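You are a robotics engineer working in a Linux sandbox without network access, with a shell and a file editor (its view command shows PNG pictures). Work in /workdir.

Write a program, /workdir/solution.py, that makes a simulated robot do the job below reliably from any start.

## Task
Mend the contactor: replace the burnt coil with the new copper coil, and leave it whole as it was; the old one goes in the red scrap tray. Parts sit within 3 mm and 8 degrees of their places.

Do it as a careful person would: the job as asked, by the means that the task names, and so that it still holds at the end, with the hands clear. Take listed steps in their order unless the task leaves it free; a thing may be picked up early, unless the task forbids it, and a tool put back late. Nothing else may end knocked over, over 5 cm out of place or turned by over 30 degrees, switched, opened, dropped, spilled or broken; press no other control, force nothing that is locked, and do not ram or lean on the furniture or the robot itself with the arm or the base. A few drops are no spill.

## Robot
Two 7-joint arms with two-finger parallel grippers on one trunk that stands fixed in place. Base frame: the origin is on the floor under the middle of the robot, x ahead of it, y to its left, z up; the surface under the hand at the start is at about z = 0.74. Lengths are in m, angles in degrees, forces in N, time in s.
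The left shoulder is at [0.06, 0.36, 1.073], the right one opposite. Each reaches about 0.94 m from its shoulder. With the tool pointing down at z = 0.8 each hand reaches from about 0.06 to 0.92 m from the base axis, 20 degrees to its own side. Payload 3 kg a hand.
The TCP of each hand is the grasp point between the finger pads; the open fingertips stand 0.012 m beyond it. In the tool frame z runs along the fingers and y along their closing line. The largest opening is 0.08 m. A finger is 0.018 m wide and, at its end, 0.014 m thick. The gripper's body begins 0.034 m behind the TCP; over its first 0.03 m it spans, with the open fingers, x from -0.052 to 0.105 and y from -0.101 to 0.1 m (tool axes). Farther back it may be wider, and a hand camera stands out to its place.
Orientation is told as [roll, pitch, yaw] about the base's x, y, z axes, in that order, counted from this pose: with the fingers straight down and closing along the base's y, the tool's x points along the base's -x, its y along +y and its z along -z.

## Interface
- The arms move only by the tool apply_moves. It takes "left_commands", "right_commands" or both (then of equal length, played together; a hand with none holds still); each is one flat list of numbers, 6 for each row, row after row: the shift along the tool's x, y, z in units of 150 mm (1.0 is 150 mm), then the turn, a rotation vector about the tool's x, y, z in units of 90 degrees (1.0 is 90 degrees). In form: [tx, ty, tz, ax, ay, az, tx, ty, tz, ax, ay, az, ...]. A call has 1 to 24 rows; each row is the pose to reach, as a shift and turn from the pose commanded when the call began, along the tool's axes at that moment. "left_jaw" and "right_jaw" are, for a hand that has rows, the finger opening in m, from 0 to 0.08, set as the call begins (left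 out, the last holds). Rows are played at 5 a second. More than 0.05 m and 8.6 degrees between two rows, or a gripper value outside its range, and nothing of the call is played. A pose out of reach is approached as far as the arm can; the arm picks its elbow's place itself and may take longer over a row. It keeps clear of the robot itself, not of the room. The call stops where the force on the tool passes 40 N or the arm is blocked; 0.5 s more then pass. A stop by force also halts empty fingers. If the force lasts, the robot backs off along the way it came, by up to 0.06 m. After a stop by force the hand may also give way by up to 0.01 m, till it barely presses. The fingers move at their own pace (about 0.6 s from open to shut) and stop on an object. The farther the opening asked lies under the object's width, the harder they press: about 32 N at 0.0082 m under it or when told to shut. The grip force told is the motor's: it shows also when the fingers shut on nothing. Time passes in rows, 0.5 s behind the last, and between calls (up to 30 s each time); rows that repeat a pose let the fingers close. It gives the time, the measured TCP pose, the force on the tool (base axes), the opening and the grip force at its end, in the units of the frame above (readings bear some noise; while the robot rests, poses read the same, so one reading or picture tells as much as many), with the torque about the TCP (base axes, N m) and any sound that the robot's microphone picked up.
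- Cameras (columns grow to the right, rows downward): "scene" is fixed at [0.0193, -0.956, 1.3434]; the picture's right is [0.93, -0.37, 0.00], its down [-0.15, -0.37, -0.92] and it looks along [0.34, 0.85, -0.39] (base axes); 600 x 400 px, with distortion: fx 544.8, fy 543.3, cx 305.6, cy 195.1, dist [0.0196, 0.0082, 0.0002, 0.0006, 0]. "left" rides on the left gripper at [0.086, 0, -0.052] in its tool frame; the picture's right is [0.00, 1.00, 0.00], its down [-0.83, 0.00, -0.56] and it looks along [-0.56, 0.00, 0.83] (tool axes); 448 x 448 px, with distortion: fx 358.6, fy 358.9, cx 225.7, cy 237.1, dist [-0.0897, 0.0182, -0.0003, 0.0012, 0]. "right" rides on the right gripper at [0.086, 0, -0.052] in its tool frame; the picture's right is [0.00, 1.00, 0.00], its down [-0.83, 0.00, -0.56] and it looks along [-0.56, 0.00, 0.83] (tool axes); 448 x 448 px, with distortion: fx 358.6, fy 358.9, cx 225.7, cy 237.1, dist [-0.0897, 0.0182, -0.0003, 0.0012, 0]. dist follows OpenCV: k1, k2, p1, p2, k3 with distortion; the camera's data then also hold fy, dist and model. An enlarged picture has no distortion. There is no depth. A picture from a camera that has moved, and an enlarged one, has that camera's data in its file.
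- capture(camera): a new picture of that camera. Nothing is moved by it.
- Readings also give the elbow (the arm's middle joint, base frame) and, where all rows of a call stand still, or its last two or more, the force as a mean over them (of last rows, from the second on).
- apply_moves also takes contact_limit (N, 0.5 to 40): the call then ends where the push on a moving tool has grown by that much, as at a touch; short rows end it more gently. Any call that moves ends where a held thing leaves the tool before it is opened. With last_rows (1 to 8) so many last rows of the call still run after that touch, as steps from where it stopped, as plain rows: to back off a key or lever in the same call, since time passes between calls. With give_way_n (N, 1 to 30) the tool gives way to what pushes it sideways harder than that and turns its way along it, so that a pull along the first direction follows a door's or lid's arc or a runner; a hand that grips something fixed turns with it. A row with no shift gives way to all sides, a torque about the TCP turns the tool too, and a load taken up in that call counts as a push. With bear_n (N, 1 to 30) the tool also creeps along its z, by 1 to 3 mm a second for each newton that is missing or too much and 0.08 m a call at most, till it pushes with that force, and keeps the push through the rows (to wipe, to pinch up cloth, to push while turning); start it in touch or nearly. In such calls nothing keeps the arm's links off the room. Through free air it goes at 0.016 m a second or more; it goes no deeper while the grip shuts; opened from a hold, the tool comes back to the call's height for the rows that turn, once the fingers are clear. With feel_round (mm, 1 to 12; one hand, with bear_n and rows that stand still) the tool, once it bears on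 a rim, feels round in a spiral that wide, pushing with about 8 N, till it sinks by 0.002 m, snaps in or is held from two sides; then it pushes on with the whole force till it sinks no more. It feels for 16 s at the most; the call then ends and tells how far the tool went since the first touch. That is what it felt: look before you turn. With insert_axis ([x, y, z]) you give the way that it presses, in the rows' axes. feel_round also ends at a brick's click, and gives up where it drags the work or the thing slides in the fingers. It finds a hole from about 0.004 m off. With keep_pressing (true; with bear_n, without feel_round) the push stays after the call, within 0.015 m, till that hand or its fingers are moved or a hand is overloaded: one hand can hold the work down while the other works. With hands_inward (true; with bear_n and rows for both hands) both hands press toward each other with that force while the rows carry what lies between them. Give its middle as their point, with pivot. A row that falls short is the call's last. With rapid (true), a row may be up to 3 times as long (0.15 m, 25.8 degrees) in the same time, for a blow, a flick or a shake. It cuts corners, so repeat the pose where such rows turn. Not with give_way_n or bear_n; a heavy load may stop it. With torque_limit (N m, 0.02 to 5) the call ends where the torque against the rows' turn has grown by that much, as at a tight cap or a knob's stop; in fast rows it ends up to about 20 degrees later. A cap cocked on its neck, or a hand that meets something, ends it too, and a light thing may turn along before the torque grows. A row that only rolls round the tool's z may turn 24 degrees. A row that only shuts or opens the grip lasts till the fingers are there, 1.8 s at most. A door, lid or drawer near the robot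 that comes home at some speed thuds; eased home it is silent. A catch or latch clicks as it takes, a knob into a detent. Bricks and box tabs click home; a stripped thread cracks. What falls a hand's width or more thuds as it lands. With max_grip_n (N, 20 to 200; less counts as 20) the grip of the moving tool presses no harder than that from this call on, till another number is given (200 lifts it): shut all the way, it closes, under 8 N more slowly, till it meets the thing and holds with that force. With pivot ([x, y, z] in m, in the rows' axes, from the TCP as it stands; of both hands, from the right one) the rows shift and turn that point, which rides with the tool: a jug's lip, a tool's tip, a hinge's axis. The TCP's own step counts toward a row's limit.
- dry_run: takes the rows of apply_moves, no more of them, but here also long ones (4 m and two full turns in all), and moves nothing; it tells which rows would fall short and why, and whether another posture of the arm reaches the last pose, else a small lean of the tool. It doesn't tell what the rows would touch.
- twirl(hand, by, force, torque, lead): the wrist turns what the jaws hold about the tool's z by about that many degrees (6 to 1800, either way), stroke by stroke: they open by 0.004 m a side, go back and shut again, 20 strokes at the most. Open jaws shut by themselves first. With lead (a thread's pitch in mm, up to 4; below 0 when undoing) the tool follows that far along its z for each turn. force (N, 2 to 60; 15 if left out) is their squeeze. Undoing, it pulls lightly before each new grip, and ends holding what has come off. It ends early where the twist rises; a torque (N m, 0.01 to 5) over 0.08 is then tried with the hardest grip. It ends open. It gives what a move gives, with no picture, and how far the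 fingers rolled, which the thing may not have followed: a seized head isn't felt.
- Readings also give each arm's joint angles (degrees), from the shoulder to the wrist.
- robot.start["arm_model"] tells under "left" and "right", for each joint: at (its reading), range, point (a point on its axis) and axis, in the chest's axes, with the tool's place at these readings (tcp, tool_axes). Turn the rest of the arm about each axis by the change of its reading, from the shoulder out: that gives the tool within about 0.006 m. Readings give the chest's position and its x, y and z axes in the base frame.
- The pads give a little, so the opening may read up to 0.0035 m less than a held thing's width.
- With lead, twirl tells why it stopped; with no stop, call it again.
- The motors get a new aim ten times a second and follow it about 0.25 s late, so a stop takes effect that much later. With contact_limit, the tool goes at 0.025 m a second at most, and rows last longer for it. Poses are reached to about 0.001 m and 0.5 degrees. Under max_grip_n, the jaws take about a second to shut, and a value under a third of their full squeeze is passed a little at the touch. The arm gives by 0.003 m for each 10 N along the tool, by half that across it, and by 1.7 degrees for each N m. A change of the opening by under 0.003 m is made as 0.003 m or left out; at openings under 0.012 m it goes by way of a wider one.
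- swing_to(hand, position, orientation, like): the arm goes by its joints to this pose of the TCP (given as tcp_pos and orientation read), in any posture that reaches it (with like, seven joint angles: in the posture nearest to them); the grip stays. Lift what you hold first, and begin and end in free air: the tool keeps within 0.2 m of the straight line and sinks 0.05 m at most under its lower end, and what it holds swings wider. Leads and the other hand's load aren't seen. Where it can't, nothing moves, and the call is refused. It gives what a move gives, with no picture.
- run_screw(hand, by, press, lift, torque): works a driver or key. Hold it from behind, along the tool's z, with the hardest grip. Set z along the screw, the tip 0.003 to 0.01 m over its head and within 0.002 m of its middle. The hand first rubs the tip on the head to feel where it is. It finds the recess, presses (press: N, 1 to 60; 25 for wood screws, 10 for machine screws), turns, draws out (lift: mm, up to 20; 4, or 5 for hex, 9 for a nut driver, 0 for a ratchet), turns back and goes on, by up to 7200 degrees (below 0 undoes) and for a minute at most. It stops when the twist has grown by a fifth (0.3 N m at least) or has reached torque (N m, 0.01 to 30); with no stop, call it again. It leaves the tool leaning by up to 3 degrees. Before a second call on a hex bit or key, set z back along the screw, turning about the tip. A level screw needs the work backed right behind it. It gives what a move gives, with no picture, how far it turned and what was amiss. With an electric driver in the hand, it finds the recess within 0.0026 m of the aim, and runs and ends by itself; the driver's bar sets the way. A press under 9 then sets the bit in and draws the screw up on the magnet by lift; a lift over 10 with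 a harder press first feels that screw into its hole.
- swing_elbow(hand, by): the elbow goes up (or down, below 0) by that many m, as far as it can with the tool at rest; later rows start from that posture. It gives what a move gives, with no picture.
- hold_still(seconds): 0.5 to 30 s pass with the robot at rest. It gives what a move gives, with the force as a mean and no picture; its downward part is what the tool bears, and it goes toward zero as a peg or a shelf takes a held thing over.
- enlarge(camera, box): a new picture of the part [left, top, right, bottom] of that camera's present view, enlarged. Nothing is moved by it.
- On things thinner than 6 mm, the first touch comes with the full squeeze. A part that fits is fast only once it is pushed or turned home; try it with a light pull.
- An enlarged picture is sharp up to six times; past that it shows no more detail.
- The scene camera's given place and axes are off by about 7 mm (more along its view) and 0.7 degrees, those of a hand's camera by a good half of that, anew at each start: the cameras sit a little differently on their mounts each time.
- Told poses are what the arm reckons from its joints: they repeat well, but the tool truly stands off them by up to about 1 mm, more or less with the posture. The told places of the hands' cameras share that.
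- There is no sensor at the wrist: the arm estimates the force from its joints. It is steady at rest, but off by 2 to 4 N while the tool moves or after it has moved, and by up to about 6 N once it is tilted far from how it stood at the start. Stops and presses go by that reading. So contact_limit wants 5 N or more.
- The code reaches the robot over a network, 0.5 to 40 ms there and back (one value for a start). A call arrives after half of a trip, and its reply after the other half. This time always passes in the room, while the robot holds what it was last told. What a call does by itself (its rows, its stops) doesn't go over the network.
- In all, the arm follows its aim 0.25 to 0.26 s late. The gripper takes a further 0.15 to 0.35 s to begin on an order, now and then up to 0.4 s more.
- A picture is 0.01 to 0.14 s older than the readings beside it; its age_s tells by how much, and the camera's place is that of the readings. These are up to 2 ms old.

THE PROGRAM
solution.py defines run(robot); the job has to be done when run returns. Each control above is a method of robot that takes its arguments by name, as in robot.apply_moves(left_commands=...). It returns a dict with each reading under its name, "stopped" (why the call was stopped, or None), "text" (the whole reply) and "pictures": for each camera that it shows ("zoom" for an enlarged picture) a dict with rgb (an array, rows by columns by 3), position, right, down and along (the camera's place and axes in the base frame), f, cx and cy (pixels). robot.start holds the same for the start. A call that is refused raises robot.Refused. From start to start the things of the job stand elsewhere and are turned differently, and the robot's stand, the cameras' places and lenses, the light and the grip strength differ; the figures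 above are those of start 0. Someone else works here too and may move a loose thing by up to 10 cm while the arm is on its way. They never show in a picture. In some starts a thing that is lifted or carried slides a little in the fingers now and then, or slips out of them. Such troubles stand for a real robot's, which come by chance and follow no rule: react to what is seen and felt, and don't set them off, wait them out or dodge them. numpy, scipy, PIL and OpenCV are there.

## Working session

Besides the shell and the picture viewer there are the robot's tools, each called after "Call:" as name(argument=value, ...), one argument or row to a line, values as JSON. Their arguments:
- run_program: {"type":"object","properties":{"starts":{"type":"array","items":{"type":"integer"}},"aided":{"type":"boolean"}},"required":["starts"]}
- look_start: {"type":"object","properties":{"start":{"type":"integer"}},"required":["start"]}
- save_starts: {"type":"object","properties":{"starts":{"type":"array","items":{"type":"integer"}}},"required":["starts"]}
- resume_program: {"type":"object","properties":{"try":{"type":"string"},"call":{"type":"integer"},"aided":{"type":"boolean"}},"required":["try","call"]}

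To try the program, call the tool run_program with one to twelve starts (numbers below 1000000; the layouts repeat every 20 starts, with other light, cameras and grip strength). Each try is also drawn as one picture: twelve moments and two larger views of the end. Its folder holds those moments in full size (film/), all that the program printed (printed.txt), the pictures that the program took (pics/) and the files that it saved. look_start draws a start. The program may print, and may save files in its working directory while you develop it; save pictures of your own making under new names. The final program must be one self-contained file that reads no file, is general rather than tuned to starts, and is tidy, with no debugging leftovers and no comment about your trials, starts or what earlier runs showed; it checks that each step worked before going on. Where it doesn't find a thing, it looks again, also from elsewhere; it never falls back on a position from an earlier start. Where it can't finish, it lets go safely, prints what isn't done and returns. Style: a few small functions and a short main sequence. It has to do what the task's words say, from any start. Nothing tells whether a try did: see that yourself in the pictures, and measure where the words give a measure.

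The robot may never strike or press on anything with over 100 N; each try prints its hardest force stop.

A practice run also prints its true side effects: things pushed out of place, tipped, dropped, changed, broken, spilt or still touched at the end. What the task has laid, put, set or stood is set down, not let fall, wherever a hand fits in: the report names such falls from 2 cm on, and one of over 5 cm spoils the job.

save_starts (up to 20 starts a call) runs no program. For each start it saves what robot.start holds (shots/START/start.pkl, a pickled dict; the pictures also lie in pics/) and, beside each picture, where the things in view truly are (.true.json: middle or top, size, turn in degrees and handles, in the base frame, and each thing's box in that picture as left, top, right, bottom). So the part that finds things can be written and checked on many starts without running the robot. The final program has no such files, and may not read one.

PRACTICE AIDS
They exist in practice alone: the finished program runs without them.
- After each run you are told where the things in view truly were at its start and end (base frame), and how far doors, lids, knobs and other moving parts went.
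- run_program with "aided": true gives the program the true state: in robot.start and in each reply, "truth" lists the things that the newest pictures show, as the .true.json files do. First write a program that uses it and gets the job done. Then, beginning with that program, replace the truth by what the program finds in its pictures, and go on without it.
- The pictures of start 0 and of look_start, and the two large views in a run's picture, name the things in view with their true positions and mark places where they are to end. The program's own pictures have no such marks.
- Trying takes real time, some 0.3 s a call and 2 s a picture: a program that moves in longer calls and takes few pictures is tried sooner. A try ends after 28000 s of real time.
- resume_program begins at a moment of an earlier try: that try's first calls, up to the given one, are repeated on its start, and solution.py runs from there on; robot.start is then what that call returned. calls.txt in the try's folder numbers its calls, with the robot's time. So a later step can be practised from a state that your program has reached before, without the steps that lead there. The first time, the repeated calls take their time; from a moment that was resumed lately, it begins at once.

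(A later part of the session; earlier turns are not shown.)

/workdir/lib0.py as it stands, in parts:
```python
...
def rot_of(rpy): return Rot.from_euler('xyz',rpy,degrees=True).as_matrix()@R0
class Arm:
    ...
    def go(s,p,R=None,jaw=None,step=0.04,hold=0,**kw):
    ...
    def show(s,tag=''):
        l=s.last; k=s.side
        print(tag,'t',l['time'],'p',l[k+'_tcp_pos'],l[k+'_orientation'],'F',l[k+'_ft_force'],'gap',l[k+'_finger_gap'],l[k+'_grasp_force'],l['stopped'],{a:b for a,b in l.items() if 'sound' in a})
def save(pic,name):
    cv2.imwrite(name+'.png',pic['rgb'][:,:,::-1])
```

View /workdir/runs/004_start1/film.png

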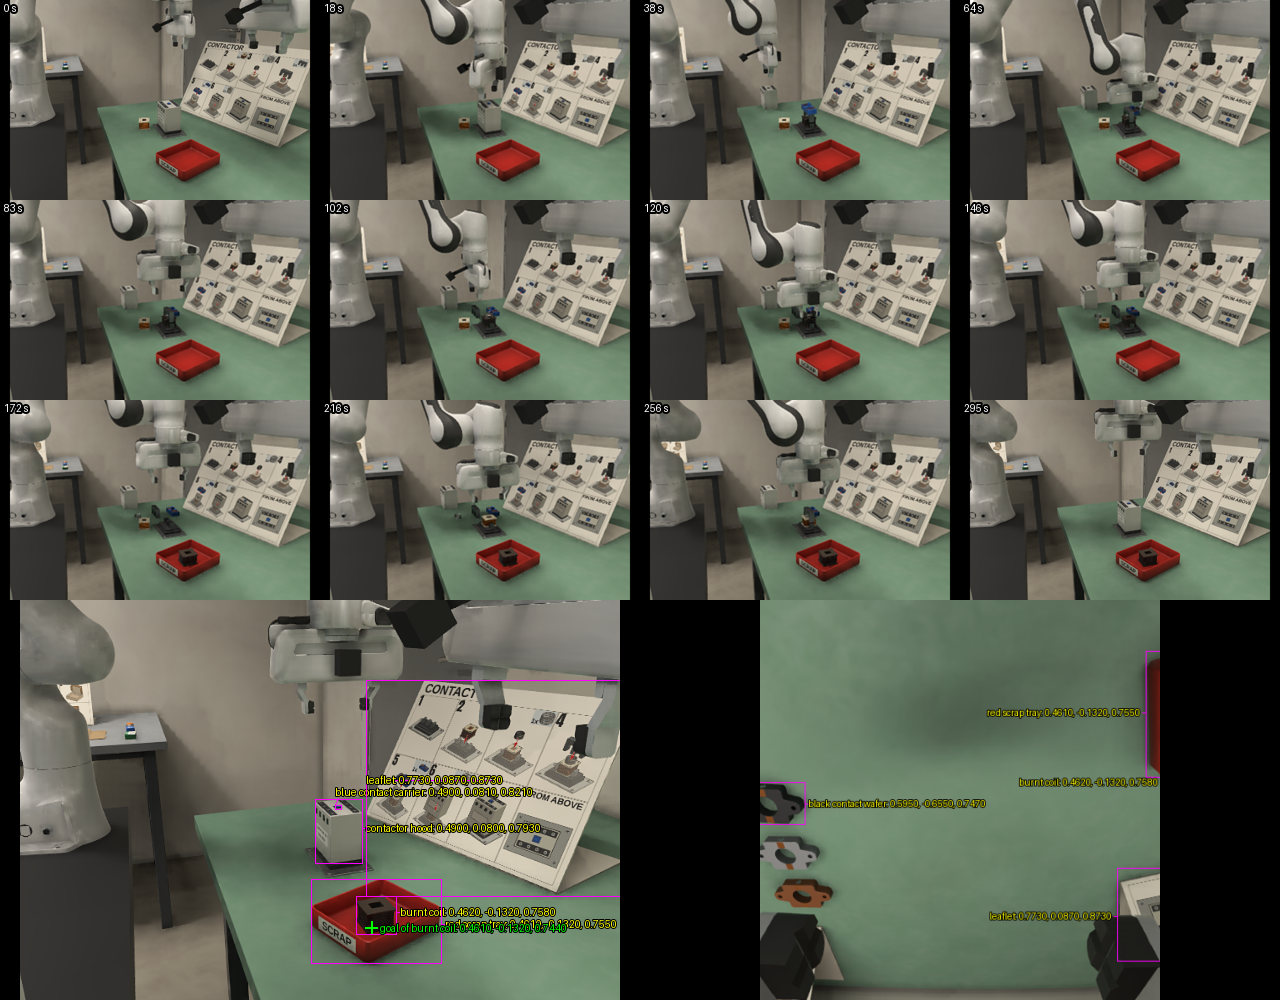

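```bash
cd /workdir; cat > pk.py <<'E'
import sys,pickle,glob
from PIL import Image, ImageDraw
d=sys.argv[1]; cols=int(sys.argv[2]); size=int(sys.argv[3]); ids=sys.argv[4:]
ims=[]
for i in ids:
    f=glob.glob(f'{d}/{int(i):02d}_*.pkl')[0]
    r=pickle.load(open(f,'rb'))[0]
    im=Image.fromarray(r['pictures']['zoom']['rgb']).rotate(180).resize((size,size),Image.LANCZOS)
    ImageDraw.Draw(im).text((3,3),f.split('/')[-1],fill=(255,255,0)); ims.append(im)
W=Image.new('RGB',(size*cols,size*((len(ims)+cols-1)//cols)))
for k,i in enumerate(ims): W.paste(i,((k%cols)*size,(k//cols)*size))
W.save('pics/m.png')
E
python3 pk.py runs/004_start1 4 400 10 11 12 13 14 15 16 17 18 19 20 21 22 23 24 25
```

```text
(no output)
```

View /workdir/pics/m.png

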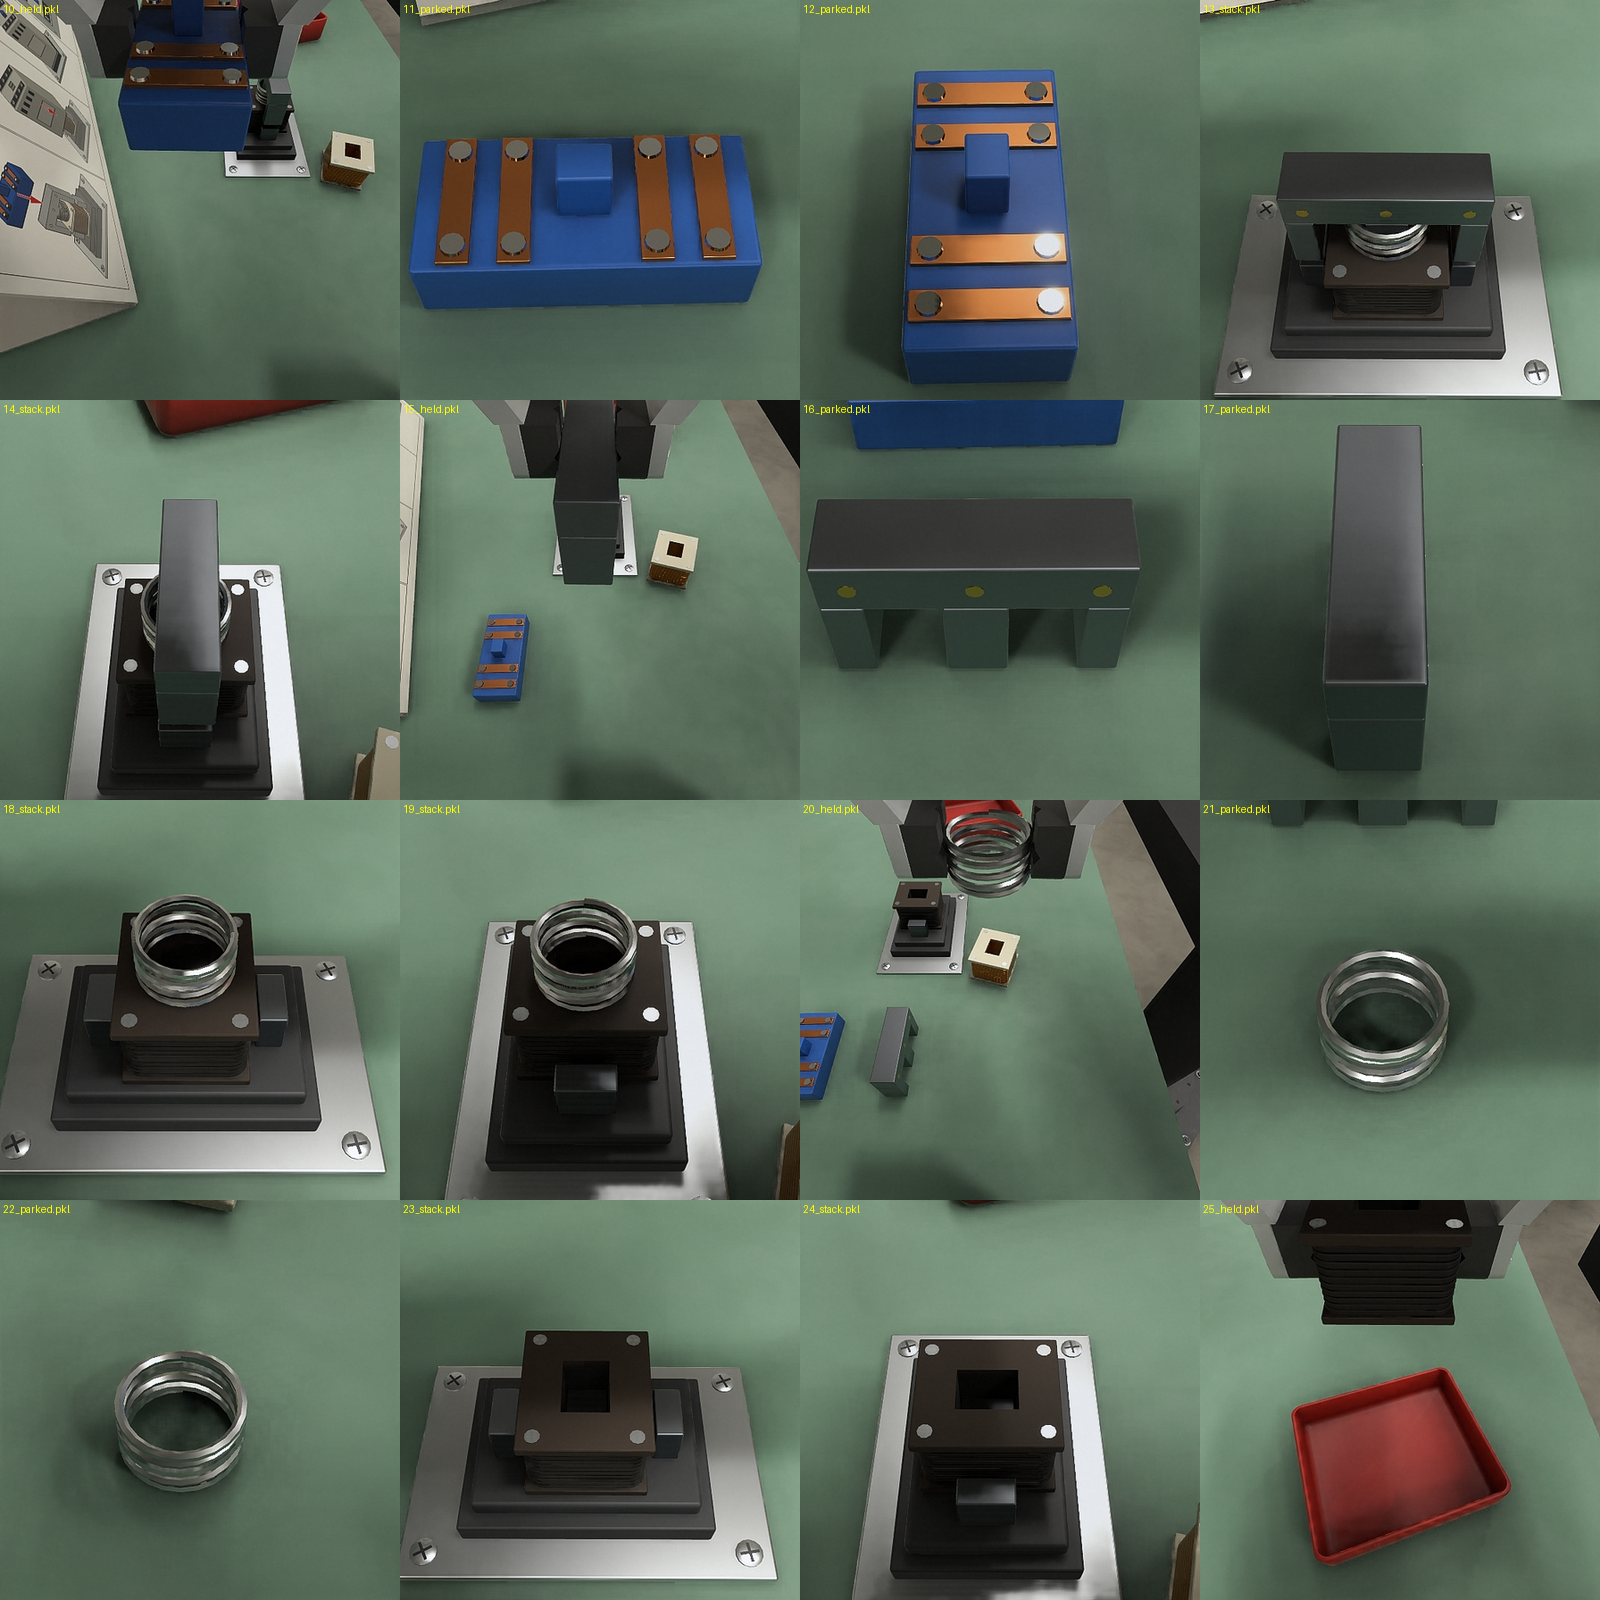

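```bash
cd /workdir; python3 pk.py runs/004_start1 4 400 0 2 5 28 29 30 31 32 34 35 37 38 40 42 43 44
```

```text
(no output)
```

View /workdir/pics/m.png

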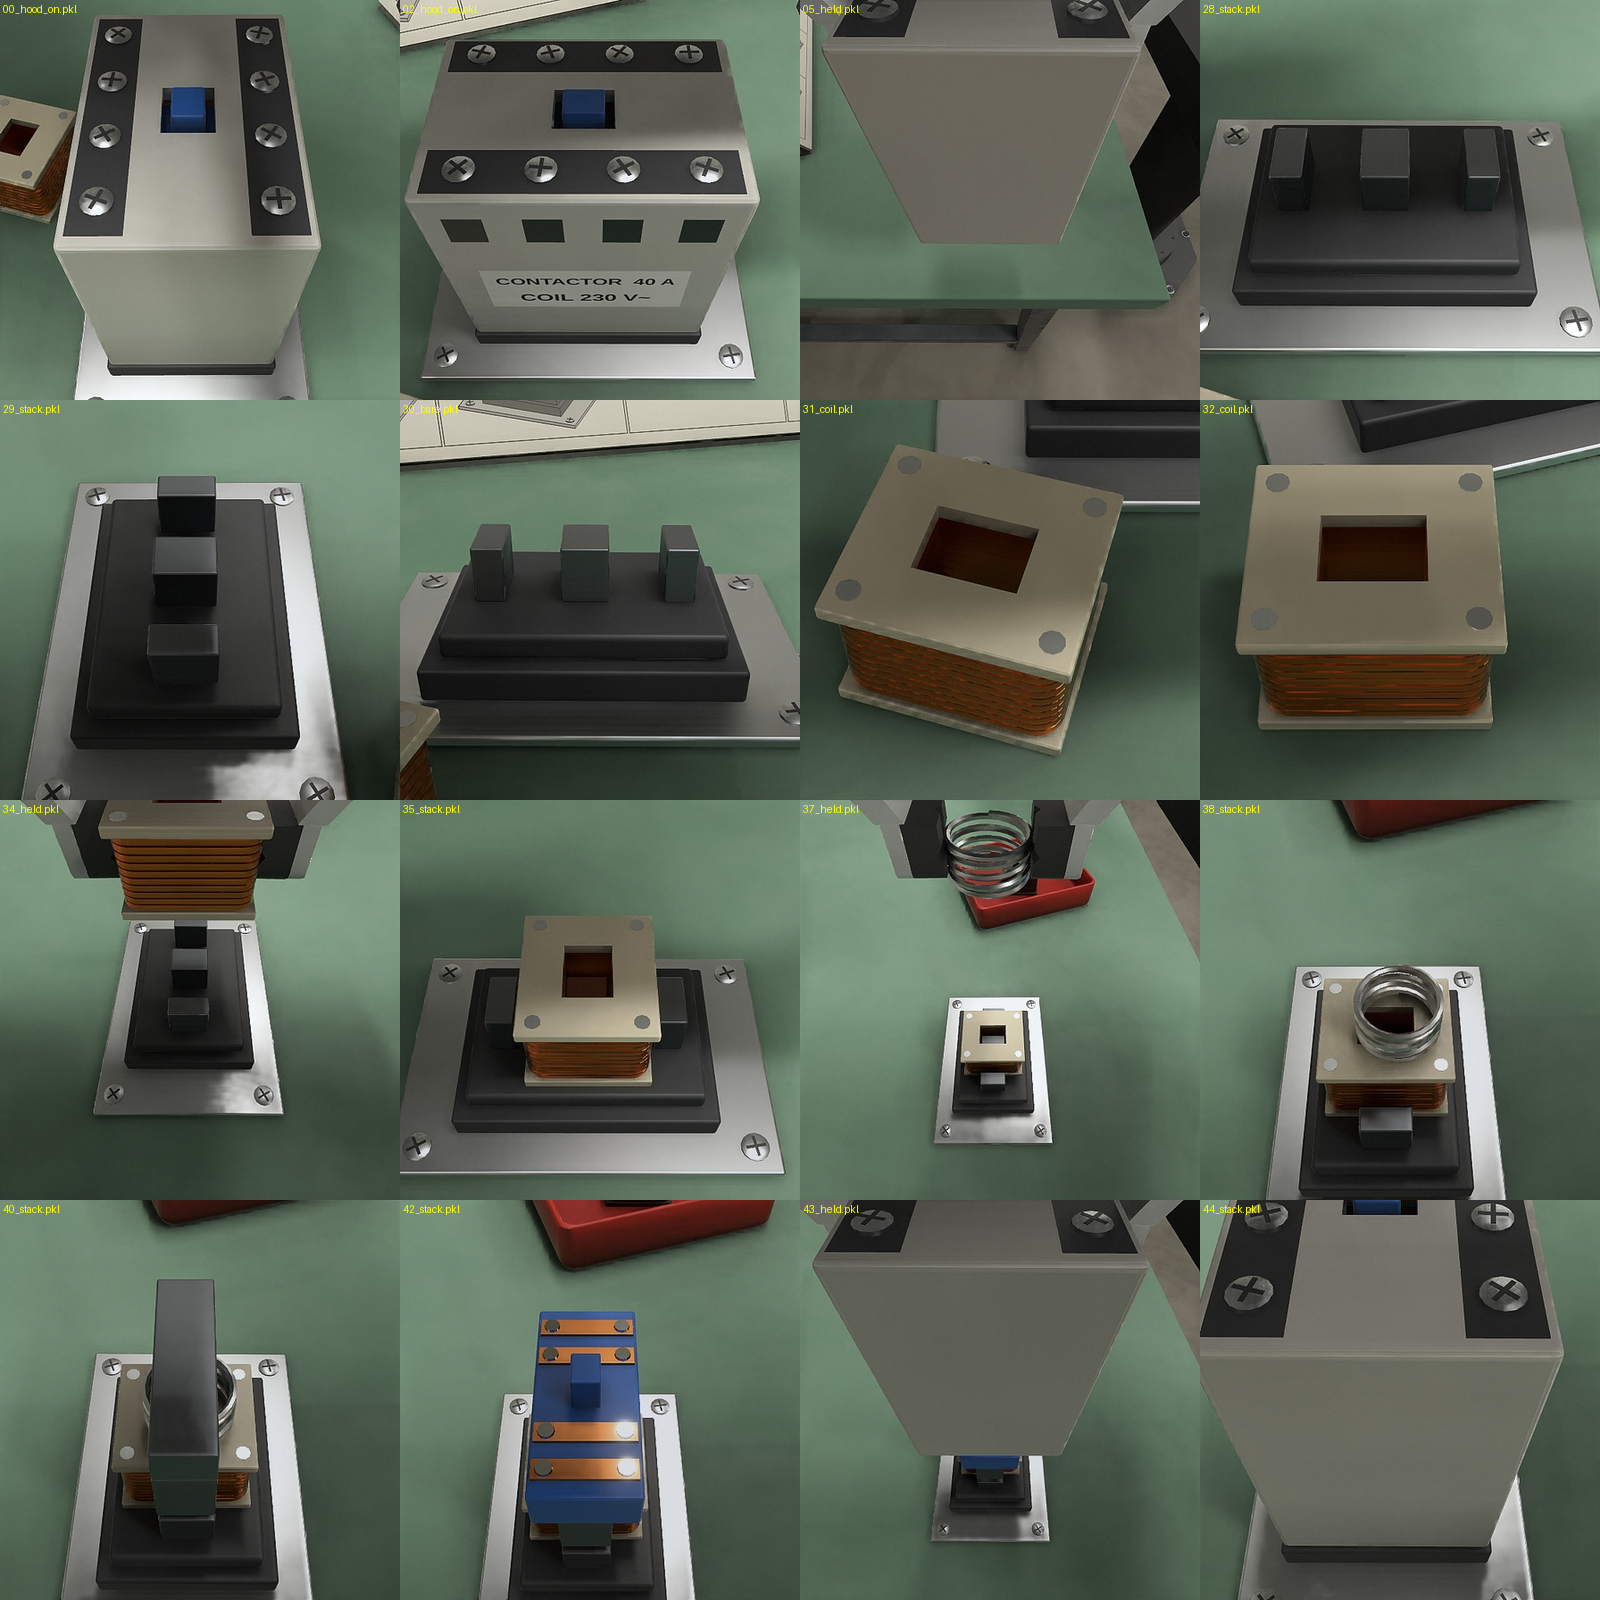

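```bash
cd /workdir; python3 - <<'E'
import pickle,glob
for f in sorted(glob.glob('runs/004_start1/*.pkl')):
    r,l=pickle.load(open(f,'rb'))
    h=[t['centre'] for t in r['truth'] if t['name']=='contactor hood']; h2=[t['centre'] for t in l['truth'] if t['name']=='contactor hood']
    if int(f.split('/')[-1][:2]) in (5,7,12,17,20,21,22,23,36,37,43): print(f.split('/')[-1],h,h2,len(l['truth']),len(r['truth']))
print({k:v for k,v in r['pictures']['zoom'].items() if k!='rgb'})
E
cat lib0.py > solution.py; cat >> solution.py <<'E'
N=[0]
def shot(robot,L,name,box=(0,0,448,448)):
    r=robot.enlarge(camera='left',box=list(box))
    pickle.dump((r,L.last),open(f'{N[0]:02d}_{name}.pkl','wb')); N[0]+=1
    return {t['name']:t for t in r['truth']}
def run(robot):
    L=Arm(robot,'left'); Rr=Arm(robot,'right')
    Rr.go(Rr.p+[0,0,1.13-Rr.p[2]]); Rr.go([0.35,-0.45,1.13])
    L.go(L.p+[0,0,1.13-L.p[2]])
    for p,o in (([0.42,0.3,1.15],[0,12,15]),([0.42,0.1,1.15],[0,12,0]),([0.42,-0.05,1.15],[0,12,-15])):
        L.go(p,rot_of(o),hold=1); L.show(); T=shot(robot,L,'survey')
    h=T['contactor hood']; C=np.array(h['centre'][:2])
    for dy,d in ((90,0.16),(180,0.1),(90,0.09),(0,0.1),(0,0.16)):
        L.go([*C,0.97]); L.go([*C,0.97],rot_of([0,0,h['yaw']+dy]));L.go([*C,0.8+d],hold=2); L.show(); shot(robot,L,'cal',(64,64,384,384) if d<0.15 else (104,44,344,284))
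E
```

```text
05_held.pkl [[0.419, 0.36, 0.897]] [[0.419, 0.36, 0.897]] 6 6
07_parked.pkl [[0.42, 0.36, 0.78]] [[0.42, 0.36, 0.78]] 6 6
12_parked.pkl [[0.42, 0.36, 0.78]] [[0.42, 0.36, 0.78]] 6 6
17_parked.pkl [[0.42, 0.36, 0.78]] [[0.42, 0.36, 0.78]] 7 7
20_held.pkl [[0.42, 0.36, 0.78]] [[0.42, 0.36, 0.78]] 8 9
21_parked.pkl [[0.42, 0.362, 0.78]] [[0.42, 0.362, 0.78]] 9 8
22_parked.pkl [[0.42, 0.362, 0.78]] [[0.42, 0.362, 0.78]] 8 7
23_stack.pkl [[0.42, 0.362, 0.78]] [[0.42, 0.362, 0.78]] 7 7
36_stack.pkl [[0.42, 0.362, 0.78]] [[0.42, 0.362, 0.78]] 6 6
37_held.pkl [[0.42, 0.365, 0.78]] [[0.42, 0.365, 0.78]] 6 8
43_held.pkl [[0.489, 0.085, 0.897]] [[0.489, 0.085, 0.897]] 8 7
{'position': array([0.4897, 0.1673, 0.8992]), 'right': array([1.0e+00, 3.0e-04, 1.9e-03]), 'down': array([-0.0009, -0.8304,  0.5572]), 'along': array([ 0.0017, -0.5572, -0.8304]), 'f': 603.3, 'cx': 223.8, 'cy': 220.4, 'age_s': 0.026}
```

Call:
run_program(
  starts=[0,2,3,5,6,8,9,11,12,15,16,19],
  aided=true,
)

```text
start 0: the program ran to its end; ended at 33 s after 29 calls; force stops 0; side effects: none; picture: runs/005_start0/film.png
truly, at the start (base frame, m): copper coil middle [0.396, 0.015, 0.754], turned 74.0 degrees; blue contact carrier middle [0.44, 0.13, 0.821], turned -90.0 degrees; contactor hood middle [0.44, 0.13, 0.792], turned -90.0 degrees; red scrap tray top [0.371, -0.121, 0.744], turned -83.0 degrees; red scrap tray middle [0.371, -0.121, 0.755], turned -83.0 degrees; leaflet middle [0.682, 0.102, 0.873], turned -75.0 degrees
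truly, at the end (base frame, m): copper coil middle [0.396, 0.015, 0.754], turned 74.0 degrees; blue contact carrier middle [0.44, 0.13, 0.821], turned -90.0 degrees; contactor hood middle [0.44, 0.13, 0.792], turned -90.0 degrees; red scrap tray top [0.371, -0.121, 0.744], turned -83.0 degrees; leaflet middle [0.682, 0.102, 0.873], turned -75.0 degrees; red scrap tray middle [0.371, -0.121, 0.755], turned -83.0 degrees
 t 5.7 p [0.4203, 0.2992, 1.1501] [0.1, 12.0, 14.8] F [0.2, -2.0, -1.3] gap 0.0799 0.1 None {}
 t 7.4 p [0.4198, 0.0994, 1.1496] [0.0, 12.1, 0.0] F [-0.2, -1.3, 0.6] gap 0.0799 0.1 None {}
 t 9.0 p [0.42, -0.0509, 1.1495] [0.0, 12.2, -15.0] F [0.5, -0.5, -1.1] gap 0.0799 0.1 None {}
 t 13.1 p [0.4402, 0.1296, 0.9598] [-0.1, -0.1, 0.0] F [1.0, -1.0, 1.0] gap 0.0799 0.1 None {}
 t 19.6 p [0.4401, 0.1294, 0.9006] [-0.1, 0.0, 89.8] F [-0.3, -1.6, 0.7] gap 0.0799 0.0 None {}
 t 25.0 p [0.4397, 0.1298, 0.89] [0.1, 0.0, 0.0] F [0.1, 0.1, 0.3] gap 0.0799 0.1 None {}
 t 30.4 p [0.4405, 0.1294, 0.8999] [-0.1, -0.1, -89.9] F [0.7, 0.1, 0.3] gap 0.0799 0.0 None {}
 t 33.2 p [0.4402, 0.1297, 0.9604] [-0.1, -0.1, -89.9] F [-0.2, -1.1, -0.2] gap 0.0799 0.1 None {}

start 2: the program ran to its end; ended at 35 s after 29 calls; force stops 0; side effects: none; picture: runs/005_start2/film.png
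truly, at the start (base frame, m): copper coil middle [0.521, 0.175, 0.754], turned -84.0 degrees; blue contact carrier middle [0.49, 0.08, 0.821], turned -90.0 degrees; contactor hood middle [0.49, 0.08, 0.792], turned -90.0 degrees; red scrap tray top [0.551, -0.21, 0.744], turned -78.0 degrees; red scrap tray middle [0.551, -0.21, 0.755], turned -78.0 degrees; leaflet middle [0.792, -0.001, 0.873], turned -76.0 degrees
truly, at the end (base frame, m): copper coil middle [0.521, 0.175, 0.754], turned -84.0 degrees; blue contact carrier middle [0.49, 0.08, 0.821], turned -90.0 degrees; contactor hood middle [0.49, 0.08, 0.792], turned -90.0 degrees; red scrap tray top [0.551, -0.21, 0.744], turned -78.0 degrees; leaflet middle [0.792, -0.001, 0.873], turned -76.0 degrees; red scrap tray middle [0.551, -0.21, 0.755], turned -78.0 degrees
 t 6.7 p [0.4199, 0.3, 1.15] [0.0, 11.8, 15.0] F [-0.2, -0.4, 1.1] gap 0.08 0.1 None {}
 t 8.6 p [0.4199, 0.099, 1.1501] [0.0, 12.1, 0.1] F [0.0, -1.3, -1.1] gap 0.08 0.2 None {}
 t 10.3 p [0.4196, -0.0498, 1.1498] [0.2, 12.1, -15.0] F [-0.6, 0.0, -0.6] gap 0.08 0.1 None {}
 t 14.3 p [0.4897, 0.08, 0.96] [-0.1, 0.3, 0.0] F [1.0, -1.4, 1.4] gap 0.08 0.2 None {}
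 t 21.7 p [0.4894, 0.08, 0.9002] [-0.2, -0.1, 90.0] F [-1.0, -1.7, -0.3] gap 0.08 0.1 None {}
 t 26.9 p [0.4897, 0.0803, 0.8898] [0.0, 0.2, 0.2] F [1.1, -0.9, 0.1] gap 0.08 0.1 None {}
 t 32.2 p [0.4898, 0.0803, 0.9002] [0.1, 0.2, -90.0] F [-1.5, -0.4, -0.2] gap 0.08 0.1 None {}
 t 35.0 p [0.4901, 0.08, 0.9597] [0.1, 0.2, -90.0] F [0.2, -1.0, 1.1] gap 0.08 0.0 None {}

start 3: the program ran to its end; ended at 32 s after 29 calls; force stops 0; side effects: none; picture: runs/005_start3/film.png
truly, at the start (base frame, m): copper coil middle [0.58, 0.188, 0.754], turned -12.0 degrees; blue contact carrier middle [0.49, 0.13, 0.821], turned -90.0 degrees; contactor hood middle [0.49, 0.13, 0.792], turned -90.0 degrees; red scrap tray top [0.457, -0.115, 0.744], turned -64.0 degrees; red scrap tray middle [0.457, -0.115, 0.755], turned -64.0 degrees; leaflet middle [0.732, 0.205, 0.873], turned -85.0 degrees
truly, at the end (base frame, m): copper coil middle [0.58, 0.188, 0.754], turned -12.0 degrees; blue contact carrier middle [0.49, 0.13, 0.821], turned -90.0 degrees; contactor hood middle [0.49, 0.13, 0.792], turned -90.0 degrees; red scrap tray top [0.457, -0.115, 0.744], turned -64.0 degrees; leaflet middle [0.732, 0.205, 0.873], turned -85.0 degrees; red scrap tray middle [0.457, -0.115, 0.755], turned -64.0 degrees
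 t 6.2 p [0.4203, 0.2996, 1.1498] [0.1, 11.8, 15.1] F [0.6, -0.2, 0.2] gap 0.0801 0.0 None {}
 t 8.1 p [0.4202, 0.0993, 1.1501] [-0.1, 12.1, 0.1] F [0.0, -0.4, -0.4] gap 0.0801 0.0 None {}
 t 9.8 p [0.4197, -0.0506, 1.15] [0.2, 12.1, -15.1] F [0.3, -2.2, 0.8] gap 0.0801 0.1 None {}
 t 13.9 p [0.4902, 0.1293, 0.9602] [-0.2, 0.1, 0.1] F [0.4, 0.0, 0.0] gap 0.0801 0.1 None {}
 t 19.0 p [0.4903, 0.1302, 0.8998] [0.0, 0.1, 89.9] F [0.8, -0.4, -0.2] gap 0.0801 0.0 None {}
 t 24.2 p [0.4901, 0.13, 0.8902] [-0.1, -0.1, 0.0] F [0.3, -0.8, -0.4] gap 0.0801 0.1 None {}
 t 29.3 p [0.4897, 0.1297, 0.8996] [0.1, 0.1, -90.1] F [1.2, -0.2, -0.6] gap 0.0801 0.0 None {}
 t 32.0 p [0.4897, 0.1299, 0.9598] [0.1, 0.1, -90.1] F [0.5, -0.9, 1.1] gap 0.0801 0.1 None {}

start 5: the program ran to its end; ended at 35 s after 29 calls; force stops 0; side effects: none; picture: runs/005_start5/film.png
truly, at the start (base frame, m): copper coil middle [0.481, 0.052, 0.754], turned -30.0 degrees; blue contact carrier middle [0.573, 0.12, 0.821], turned -45.0 degrees; contactor hood middle [0.573, 0.12, 0.792], turned -45.0 degrees; red scrap tray top [0.656, -0.113, 0.744], turned -32.0 degrees; red scrap tray middle [0.656, -0.113, 0.755], turned -32.0 degrees; leaflet middle [0.856, 0.273, 0.873], turned -27.0 degrees
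truly, at the end (base frame, m): copper coil middle [0.481, 0.052, 0.754], turned -30.0 degrees; blue contact carrier middle [0.573, 0.12, 0.821], turned -45.0 degrees; contactor hood middle [0.573, 0.12, 0.792], turned -45.0 degrees; red scrap tray top [0.656, -0.113, 0.744], turned -32.0 degrees; red scrap tray middle [0.656, -0.113, 0.755], turned -32.0 degrees; leaflet middle [0.856, 0.273, 0.873], turned -27.0 degrees
 t 6.3 p [0.4197, 0.3005, 1.1501] [-0.1, 12.1, 15.1] F [-0.1, -1.7, -0.6] gap 0.0801 0.0 None {}
 t 8.0 p [0.4195, 0.0994, 1.1503] [0.1, 12.3, -0.1] F [0.0, -0.5, 0.4] gap 0.0801 0.0 None {}
 t 9.5 p [0.4202, -0.0503, 1.1497] [-0.1, 12.2, -15.0] F [-0.8, -0.2, 0.5] gap 0.0801 0.0 None {}
 t 14.9 p [0.5725, 0.1203, 0.9599] [0.1, 0.0, 44.9] F [1.3, -1.1, 0.7] gap 0.0801 0.0 None {}
 t 21.8 p [0.5727, 0.1205, 0.9] [0.0, -0.1, 134.9] F [-0.5, 1.3, 2.2] gap 0.0801 0.0 None {}
 t 27.0 p [0.5729, 0.1201, 0.8904] [-0.1, 0.1, 45.2] F [-0.5, -1.2, 1.0] gap 0.0801 0.2 None {}
 t 32.1 p [0.5731, 0.1205, 0.8996] [0.0, 0.1, -45.1] F [1.2, 0.3, -0.3] gap 0.0801 0.0 None {}
 t 34.9 p [0.5728, 0.1204, 0.96] [0.0, 0.1, -45.0] F [0.6, -2.1, 0.6] gap 0.0801 0.0 None {}

start 6: the program ran to its end; ended at 33 s after 29 calls; force stops 0; side effects: none; picture: runs/005_start6/film.png
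truly, at the start (base frame, m): copper coil middle [0.548, -0.139, 0.754], turned -49.0 degrees; blue contact carrier middle [0.49, 0.03, 0.821], turned -90.0 degrees; contactor hood middle [0.49, 0.03, 0.792], turned -90.0 degrees; red scrap tray top [0.423, -0.151, 0.744], turned -87.0 degrees; red scrap tray middle [0.423, -0.151, 0.755], turned -87.0 degrees; leaflet middle [0.785, -0.038, 0.873], turned -93.0 degrees
truly, at the end (base frame, m): copper coil middle [0.548, -0.139, 0.754], turned -49.0 degrees; blue contact carrier middle [0.49, 0.03, 0.821], turned -90.0 degrees; contactor hood middle [0.49, 0.03, 0.792], turned -90.0 degrees; red scrap tray top [0.423, -0.151, 0.744], turned -87.0 degrees; red scrap tray middle [0.423, -0.151, 0.755], turned -87.0 degrees; leaflet middle [0.785, -0.038, 0.873], turned -93.0 degrees
 t 5.9 p [0.4204, 0.2999, 1.1501] [-0.4, 11.9, 14.8] F [1.2, 0.8, 0.9] gap 0.0799 0.0 None {}
 t 7.7 p [0.4194, 0.0994, 1.1508] [-0.2, 11.9, 0.0] F [0.5, 2.0, -0.3] gap 0.0799 0.0 None {}
 t 9.4 p [0.4205, -0.0502, 1.1495] [0.1, 12.1, -15.0] F [0.8, 1.8, 0.6] gap 0.0799 0.1 None {}
 t 13.6 p [0.4902, 0.0302, 0.9601] [-0.3, 0.0, 0.0] F [0.3, 1.5, 1.3] gap 0.0799 0.1 None {}
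 t 19.3 p [0.4903, 0.03, 0.9001] [0.0, 0.1, 90.0] F [0.5, 0.2, 1.0] gap 0.0799 0.1 None {}
 t 24.6 p [0.4902, 0.0299, 0.8903] [0.0, 0.1, 0.1] F [0.8, 0.4, 0.9] gap 0.0799 0.0 None {}
 t 29.8 p [0.4904, 0.0299, 0.8997] [0.1, 0.1, -90.0] F [0.5, 1.8, 1.8] gap 0.0799 0.2 None {}
 t 32.6 p [0.4901, 0.0305, 0.9599] [0.1, 0.1, -90.0] F [1.2, 1.2, 1.6] gap 0.0799 0.1 None {}

start 8: the program ran to its end; ended at 32 s after 29 calls; force stops 0; side effects: none; picture: runs/005_start8/film.png
truly, at the start (base frame, m): copper coil middle [0.631, 0.038, 0.754], turned -80.0 degrees; blue contact carrier middle [0.54, 0.08, 0.821], turned -90.0 degrees; contactor hood middle [0.54, 0.08, 0.792], turned -90.0 degrees; red scrap tray top [0.458, -0.071, 0.744], turned -135.0 degrees; red scrap tray middle [0.458, -0.071, 0.755], turned -135.0 degrees; leaflet middle [0.84, 0.06, 0.873], turned -106.0 degrees
truly, at the end (base frame, m): copper coil middle [0.631, 0.038, 0.754], turned -80.0 degrees; blue contact carrier middle [0.54, 0.08, 0.821], turned -90.0 degrees; contactor hood middle [0.54, 0.08, 0.792], turned -90.0 degrees; red scrap tray top [0.458, -0.071, 0.744], turned -135.0 degrees; red scrap tray middle [0.458, -0.071, 0.755], turned -135.0 degrees; leaflet middle [0.84, 0.06, 0.873], turned -106.0 degrees
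 t 6.3 p [0.4199, 0.2996, 1.1502] [-0.1, 12.1, 14.8] F [0.3, 0.6, 0.3] gap 0.0799 0.0 None {}
 t 8.1 p [0.4198, 0.0992, 1.1499] [-0.2, 12.2, -0.1] F [-0.3, 1.8, 0.3] gap 0.0799 0.1 None {}
 t 9.7 p [0.4197, -0.0499, 1.1498] [0.0, 11.9, -14.9] F [0.6, 0.3, -1.5] gap 0.0799 0.0 None {}
 t 13.9 p [0.5396, 0.08, 0.9602] [0.0, -0.1, -0.1] F [1.0, -1.3, 0.4] gap 0.0799 0.0 None {}
 t 19.1 p [0.54, 0.0796, 0.8994] [0.2, 0.1, 89.9] F [0.7, -0.5, 0.2] gap 0.0799 0.0 None {}
 t 24.3 p [0.5395, 0.0794, 0.8901] [0.0, -0.1, 0.0] F [-0.2, -0.7, -0.2] gap 0.0799 0.1 None {}
 t 29.5 p [0.5402, 0.0799, 0.9004] [-0.2, 0.1, -90.0] F [0.5, 0.6, -0.5] gap 0.0799 0.0 None {}
 t 32.3 p [0.5402, 0.0801, 0.9601] [-0.2, 0.1, -90.0] F [0.7, 0.1, 0.9] gap 0.0799 0.0 None {}

start 9: the program ran to its end; ended at 34 s after 29 calls; force stops 0; side effects: none; picture: runs/005_start9/film.png
truly, at the start (base frame, m): copper coil middle [0.462, 0.043, 0.754], turned -71.0 degrees; blue contact carrier middle [0.573, 0.12, 0.821], turned -45.0 degrees; contactor hood middle [0.573, 0.12, 0.792], turned -45.0 degrees; red scrap tray top [0.747, -0.053, 0.744], turned -54.0 degrees; leaflet middle [0.763, 0.372, 0.873], turned -61.0 degrees; red scrap tray middle [0.747, -0.053, 0.755], turned -54.0 degrees
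truly, at the end (base frame, m): copper coil middle [0.462, 0.043, 0.754], turned -71.0 degrees; blue contact carrier middle [0.573, 0.12, 0.821], turned -45.0 degrees; contactor hood middle [0.573, 0.12, 0.792], turned -45.0 degrees; red scrap tray top [0.747, -0.053, 0.744], turned -54.0 degrees; red scrap tray middle [0.747, -0.053, 0.755], turned -54.0 degrees; leaflet middle [0.763, 0.372, 0.873], turned -61.0 degrees
 t 5.9 p [0.4195, 0.2997, 1.1498] [-0.3, 11.8, 15.1] F [0.4, 1.9, 0.4] gap 0.08 0.0 None {}
 t 7.6 p [0.4197, 0.0998, 1.1497] [0.0, 11.8, 0.1] F [-0.4, 1.1, 0.9] gap 0.08 0.0 None {}
 t 9.1 p [0.4199, -0.0505, 1.1502] [0.1, 11.9, -14.9] F [0.6, 1.2, 0.6] gap 0.08 0.0 None {}
 t 14.5 p [0.5731, 0.1202, 0.96] [-0.1, 0.2, 45.1] F [0.5, 0.7, 0.8] gap 0.08 0.0 None {}
 t 21.4 p [0.5725, 0.1194, 0.8995] [0.0, 0.1, 134.9] F [0.4, 0.5, 0.5] gap 0.08 0.0 None {}
 t 26.6 p [0.5731, 0.1202, 0.8902] [-0.2, 0.0, 45.2] F [0.3, -0.2, 0.3] gap 0.08 0.1 None {}
 t 31.7 p [0.5725, 0.12, 0.9] [-0.2, 0.0, -44.8] F [0.4, 0.5, 0.8] gap 0.08 0.1 None {}
 t 34.5 p [0.5726, 0.12, 0.9604] [-0.2, 0.0, -44.8] F [-0.1, 0.1, 0.8] gap 0.08 0.0 None {}

start 11: the program ran to its end; ended at 32 s after 29 calls; force stops 0; side effects: none; picture: runs/005_start11/film.png
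truly, at the start (base frame, m): copper coil middle [0.383, 0.127, 0.754], turned -22.0 degrees; blue contact carrier middle [0.49, 0.13, 0.821], turned -90.0 degrees; contactor hood middle [0.49, 0.13, 0.792], turned -90.0 degrees; red scrap tray top [0.539, -0.047, 0.744], turned -148.0 degrees; red scrap tray middle [0.539, -0.047, 0.755], turned -148.0 degrees; leaflet middle [0.806, 0.176, 0.873], turned -100.0 degrees
truly, at the end (base frame, m): copper coil middle [0.383, 0.127, 0.754], turned -22.0 degrees; blue contact carrier middle [0.49, 0.13, 0.821], turned -90.0 degrees; contactor hood middle [0.49, 0.13, 0.792], turned -90.0 degrees; red scrap tray top [0.539, -0.047, 0.744], turned -148.0 degrees; red scrap tray middle [0.539, -0.047, 0.755], turned -148.0 degrees; leaflet middle [0.806, 0.176, 0.873], turned -100.0 degrees
 t 6.3 p [0.4202, 0.3, 1.1503] [-0.1, 11.9, 14.8] F [0.9, -0.7, 0.3] gap 0.0799 0.0 None {}
 t 8.0 p [0.4204, 0.0994, 1.1498] [0.3, 12.0, 0.1] F [1.2, -1.2, -0.1] gap 0.0799 0.0 None {}
 t 9.6 p [0.4194, -0.0501, 1.1492] [0.2, 12.0, -14.9] F [-1.0, -1.2, 1.5] gap 0.0799 0.0 None {}
 t 13.8 p [0.4896, 0.13, 0.9602] [-0.1, 0.1, 0.0] F [-0.2, -1.3, -0.9] gap 0.0799 0.1 None {}
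 t 19.1 p [0.4901, 0.1307, 0.8992] [0.2, 0.1, 90.0] F [-1.4, -0.4, 0.1] gap 0.0799 0.2 None {}
 t 24.2 p [0.4896, 0.1298, 0.8894] [0.1, 0.2, 0.1] F [0.2, -1.0, 0.4] gap 0.0799 0.0 None {}
 t 29.4 p [0.4895, 0.1303, 0.8996] [-0.2, 0.1, -89.9] F [-1.2, -1.5, -0.2] gap 0.0799 0.0 None {}
 t 32.2 p [0.4896, 0.13, 0.9596] [-0.2, 0.1, -89.9] F [-0.2, 0.3, -0.2] gap 0.0799 0.0 None {}

start 12: the program ran to its end; ended at 35 s after 29 calls; force stops 0; side effects: none; picture: runs/005_start12/film.png
truly, at the start (base frame, m): copper coil middle [0.582, 0.014, 0.754], turned -150.0 degrees; contactor hood middle [0.49, 0.08, 0.792], turned -90.0 degrees; red scrap tray top [0.459, -0.066, 0.744], turned -76.0 degrees; leaflet middle [0.765, 0.032, 0.873], turned -77.0 degrees; red scrap tray middle [0.459, -0.066, 0.755], turned -76.0 degrees
truly, at the end (base frame, m): copper coil middle [0.582, 0.014, 0.754], turned -150.0 degrees; blue contact carrier middle [0.49, 0.08, 0.821], turned -90.0 degrees; contactor hood middle [0.49, 0.08, 0.792], turned -90.0 degrees; red scrap tray top [0.459, -0.066, 0.744], turned -76.0 degrees; red scrap tray middle [0.459, -0.066, 0.755], turned -76.0 degrees; leaflet middle [0.765, 0.032, 0.873], turned -77.0 degrees
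 t 6.5 p [0.4192, 0.3002, 1.1499] [0.0, 11.9, 14.9] F [-1.5, -0.7, -1.1] gap 0.0801 0.0 None {}
 t 8.3 p [0.4197, 0.0996, 1.1502] [0.3, 12.1, 0.2] F [-2.4, -0.5, -1.4] gap 0.0801 0.1 None {}
 t 10.1 p [0.4198, -0.0498, 1.1497] [0.1, 12.0, -15.0] F [-0.8, -0.4, 0.6] gap 0.0801 0.0 None {}
 t 14.1 p [0.4897, 0.0801, 0.96] [-0.1, 0.1, 0.0] F [-1.6, -0.3, 0.7] gap 0.0801 0.0 None {}
 t 21.7 p [0.4901, 0.0802, 0.8993] [0.1, -0.2, 89.9] F [-1.1, 0.1, 0.0] gap 0.0801 0.0 None {}
 t 27.0 p [0.4898, 0.0804, 0.8897] [0.1, 0.2, 0.3] F [-0.8, -0.7, 0.5] gap 0.0801 0.0 None {}
 t 32.3 p [0.4897, 0.0797, 0.9003] [-0.1, 0.2, -89.7] F [-1.9, 0.5, 0.5] gap 0.0801 0.0 None {}
 t 35.1 p [0.4899, 0.0806, 0.9596] [0.1, 0.0, -90.2] F [-0.4, 0.1, 0.3] gap 0.0801 0.2 None {}

start 15: the program ran to its end; ended at 34 s after 29 calls; force stops 0; side effects: none; picture: runs/005_start15/film.png
truly, at the start (base frame, m): copper coil middle [0.367, 0.185, 0.754], turned -152.0 degrees; blue contact carrier middle [0.44, 0.08, 0.821], turned -90.0 degrees; contactor hood middle [0.44, 0.08, 0.792], turned -90.0 degrees; red scrap tray top [0.453, -0.081, 0.744], turned -124.0 degrees; leaflet middle [0.662, 0.098, 0.873], turned -89.0 degrees; red scrap tray middle [0.453, -0.081, 0.755], turned -124.0 degrees
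truly, at the end (base frame, m): copper coil middle [0.367, 0.185, 0.754], turned -152.0 degrees; blue contact carrier middle [0.44, 0.08, 0.821], turned -90.0 degrees; contactor hood middle [0.44, 0.08, 0.792], turned -90.0 degrees; red scrap tray top [0.453, -0.081, 0.744], turned -124.0 degrees; leaflet middle [0.662, 0.098, 0.873], turned -89.0 degrees; red scrap tray middle [0.453, -0.081, 0.755], turned -124.0 degrees
 t 7.4 p [0.42, 0.2998, 1.1503] [0.1, 11.7, 14.9] F [0.0, 0.6, 0.1] gap 0.08 0.2 None {}
 t 9.2 p [0.4198, 0.0994, 1.15] [0.1, 12.2, 0.2] F [-0.1, 0.2, 0.1] gap 0.08 0.0 None {}
 t 10.7 p [0.4198, -0.0503, 1.1495] [0.1, 12.1, -15.1] F [1.0, 1.2, 0.7] gap 0.08 0.0 None {}
 t 14.7 p [0.4399, 0.08, 0.96] [-0.2, 0.1, 0.0] F [-0.7, 0.2, 0.7] gap 0.08 0.1 None {}
 t 20.3 p [0.4399, 0.0799, 0.9002] [0.1, 0.2, 89.9] F [-1.0, 0.8, 1.1] gap 0.08 0.0 None {}
 t 25.5 p [0.4398, 0.0799, 0.8901] [-0.1, 0.0, -0.1] F [1.0, 1.1, 0.5] gap 0.08 0.1 None {}
 t 30.8 p [0.4402, 0.0795, 0.9003] [0.0, 0.0, -90.1] F [-0.1, 0.8, 1.5] gap 0.08 0.1 None {}
 t 33.6 p [0.4401, 0.0795, 0.9604] [0.0, 0.0, -90.1] F [0.0, -0.1, -0.1] gap 0.08 0.1 None {}

start 16: the program ran to its end; ended at 34 s after 29 calls; force stops 0; side effects: none; picture: runs/005_start16/film.png
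truly, at the start (base frame, m): copper coil middle [0.591, 0.061, 0.754], turned -28.0 degrees; blue contact carrier middle [0.49, 0.18, 0.821], turned -90.0 degrees; contactor hood middle [0.49, 0.18, 0.792], turned -90.0 degrees; red scrap tray top [0.397, 0.013, 0.744], turned 171.0 degrees; leaflet middle [0.807, 0.176, 0.873], turned -106.0 degrees; red scrap tray middle [0.397, 0.013, 0.755], turned 171.0 degrees
truly, at the end (base frame, m): copper coil middle [0.591, 0.061, 0.754], turned -28.0 degrees; blue contact carrier middle [0.49, 0.18, 0.821], turned -90.0 degrees; contactor hood middle [0.49, 0.18, 0.792], turned -90.0 degrees; red scrap tray top [0.397, 0.013, 0.744], turned 171.0 degrees; red scrap tray middle [0.397, 0.013, 0.755], turned 171.0 degrees; leaflet middle [0.807, 0.176, 0.873], turned -106.0 degrees
 t 7.4 p [0.4199, 0.3001, 1.1502] [0.0, 11.9, 14.8] F [0.1, 1.4, -1.1] gap 0.0799 0.1 None {}
 t 9.1 p [0.4197, 0.0998, 1.1495] [0.1, 12.1, 0.0] F [-1.4, 0.7, 0.0] gap 0.0799 0.0 None {}
 t 10.7 p [0.4206, -0.0499, 1.1496] [0.1, 11.9, -15.0] F [-0.8, 2.1, 0.3] gap 0.0799 0.1 None {}
 t 15.2 p [0.4902, 0.1798, 0.9599] [-0.1, -0.1, -0.1] F [-1.9, 0.7, 1.5] gap 0.0799 0.2 None {}
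 t 20.3 p [0.4903, 0.1796, 0.9002] [-0.2, -0.1, 90.0] F [-1.8, 0.2, 0.2] gap 0.0799 0.0 None {}
 t 25.5 p [0.4904, 0.1802, 0.8905] [-0.1, 0.1, 0.1] F [-2.3, 0.9, 0.6] gap 0.0799 0.1 None {}
 t 30.8 p [0.4906, 0.1798, 0.8997] [0.2, 0.1, -90.1] F [-1.6, 0.6, -0.7] gap 0.0799 0.2 None {}
 t 33.7 p [0.4902, 0.1802, 0.9599] [0.2, 0.1, -90.1] F [-1.6, -0.7, 0.7] gap 0.0799 0.1 None {}

start 19: the program ran to its end; ended at 33 s after 29 calls; force stops 0; side effects: none; picture: runs/005_start19/film.png
truly, at the start (base frame, m): copper coil middle [0.534, 0.239, 0.754], turned 86.0 degrees; blue contact carrier middle [0.54, 0.13, 0.821], turned -90.0 degrees; contactor hood middle [0.54, 0.13, 0.792], turned -90.0 degrees; red scrap tray middle [0.47, -0.159, 0.755], turned -129.0 degrees; leaflet middle [0.761, 0.185, 0.873], turned -96.0 degrees
truly, at the end (base frame, m): copper coil middle [0.534, 0.239, 0.754], turned 86.0 degrees; blue contact carrier middle [0.54, 0.13, 0.821], turned -90.0 degrees; contactor hood middle [0.54, 0.13, 0.792], turned -90.0 degrees; red scrap tray top [0.47, -0.159, 0.744], turned -129.0 degrees; leaflet middle [0.761, 0.185, 0.873], turned -96.0 degrees; red scrap tray middle [0.47, -0.159, 0.755], turned -129.0 degrees
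 t 7.0 p [0.4202, 0.2993, 1.15] [0.0, 12.0, 15.1] F [1.8, -0.7, 1.7] gap 0.08 0.0 None {}
 t 8.9 p [0.4196, 0.0996, 1.1503] [0.1, 12.1, 0.0] F [-0.5, 1.3, -2.1] gap 0.08 0.1 None {}
 t 10.4 p [0.4209, -0.051, 1.1499] [0.2, 12.2, -15.0] F [0.2, 0.2, -1.6] gap 0.08 0.0 None {}
 t 14.9 p [0.5401, 0.1295, 0.9592] [-0.1, 0.1, 0.0] F [0.3, 1.0, 0.1] gap 0.08 0.1 None {}
 t 19.8 p [0.5403, 0.1295, 0.9] [-0.1, -0.2, 89.9] F [0.9, 1.3, -0.8] gap 0.08 0.0 None {}
 t 25.0 p [0.5404, 0.1295, 0.8895] [0.0, 0.0, 0.1] F [1.2, 0.4, -0.7] gap 0.08 0.0 None {}
 t 30.1 p [0.5406, 0.1295, 0.9001] [-0.2, -0.1, -90.1] F [-1.0, 1.8, -1.2] gap 0.08 0.1 None {}
 t 32.9 p [0.5401, 0.1295, 0.9607] [-0.2, -0.1, -90.0] F [1.8, 1.0, 0.5] gap 0.08 0.0 None {}
```

```bash
ls /workdir/runs
```

```text
002_start1
003_start1
004_start1
005_start0
005_start11
005_start12
005_start15
005_start16
005_start19
005_start2
005_start3
005_start5
005_start6
005_start8
005_start9
```

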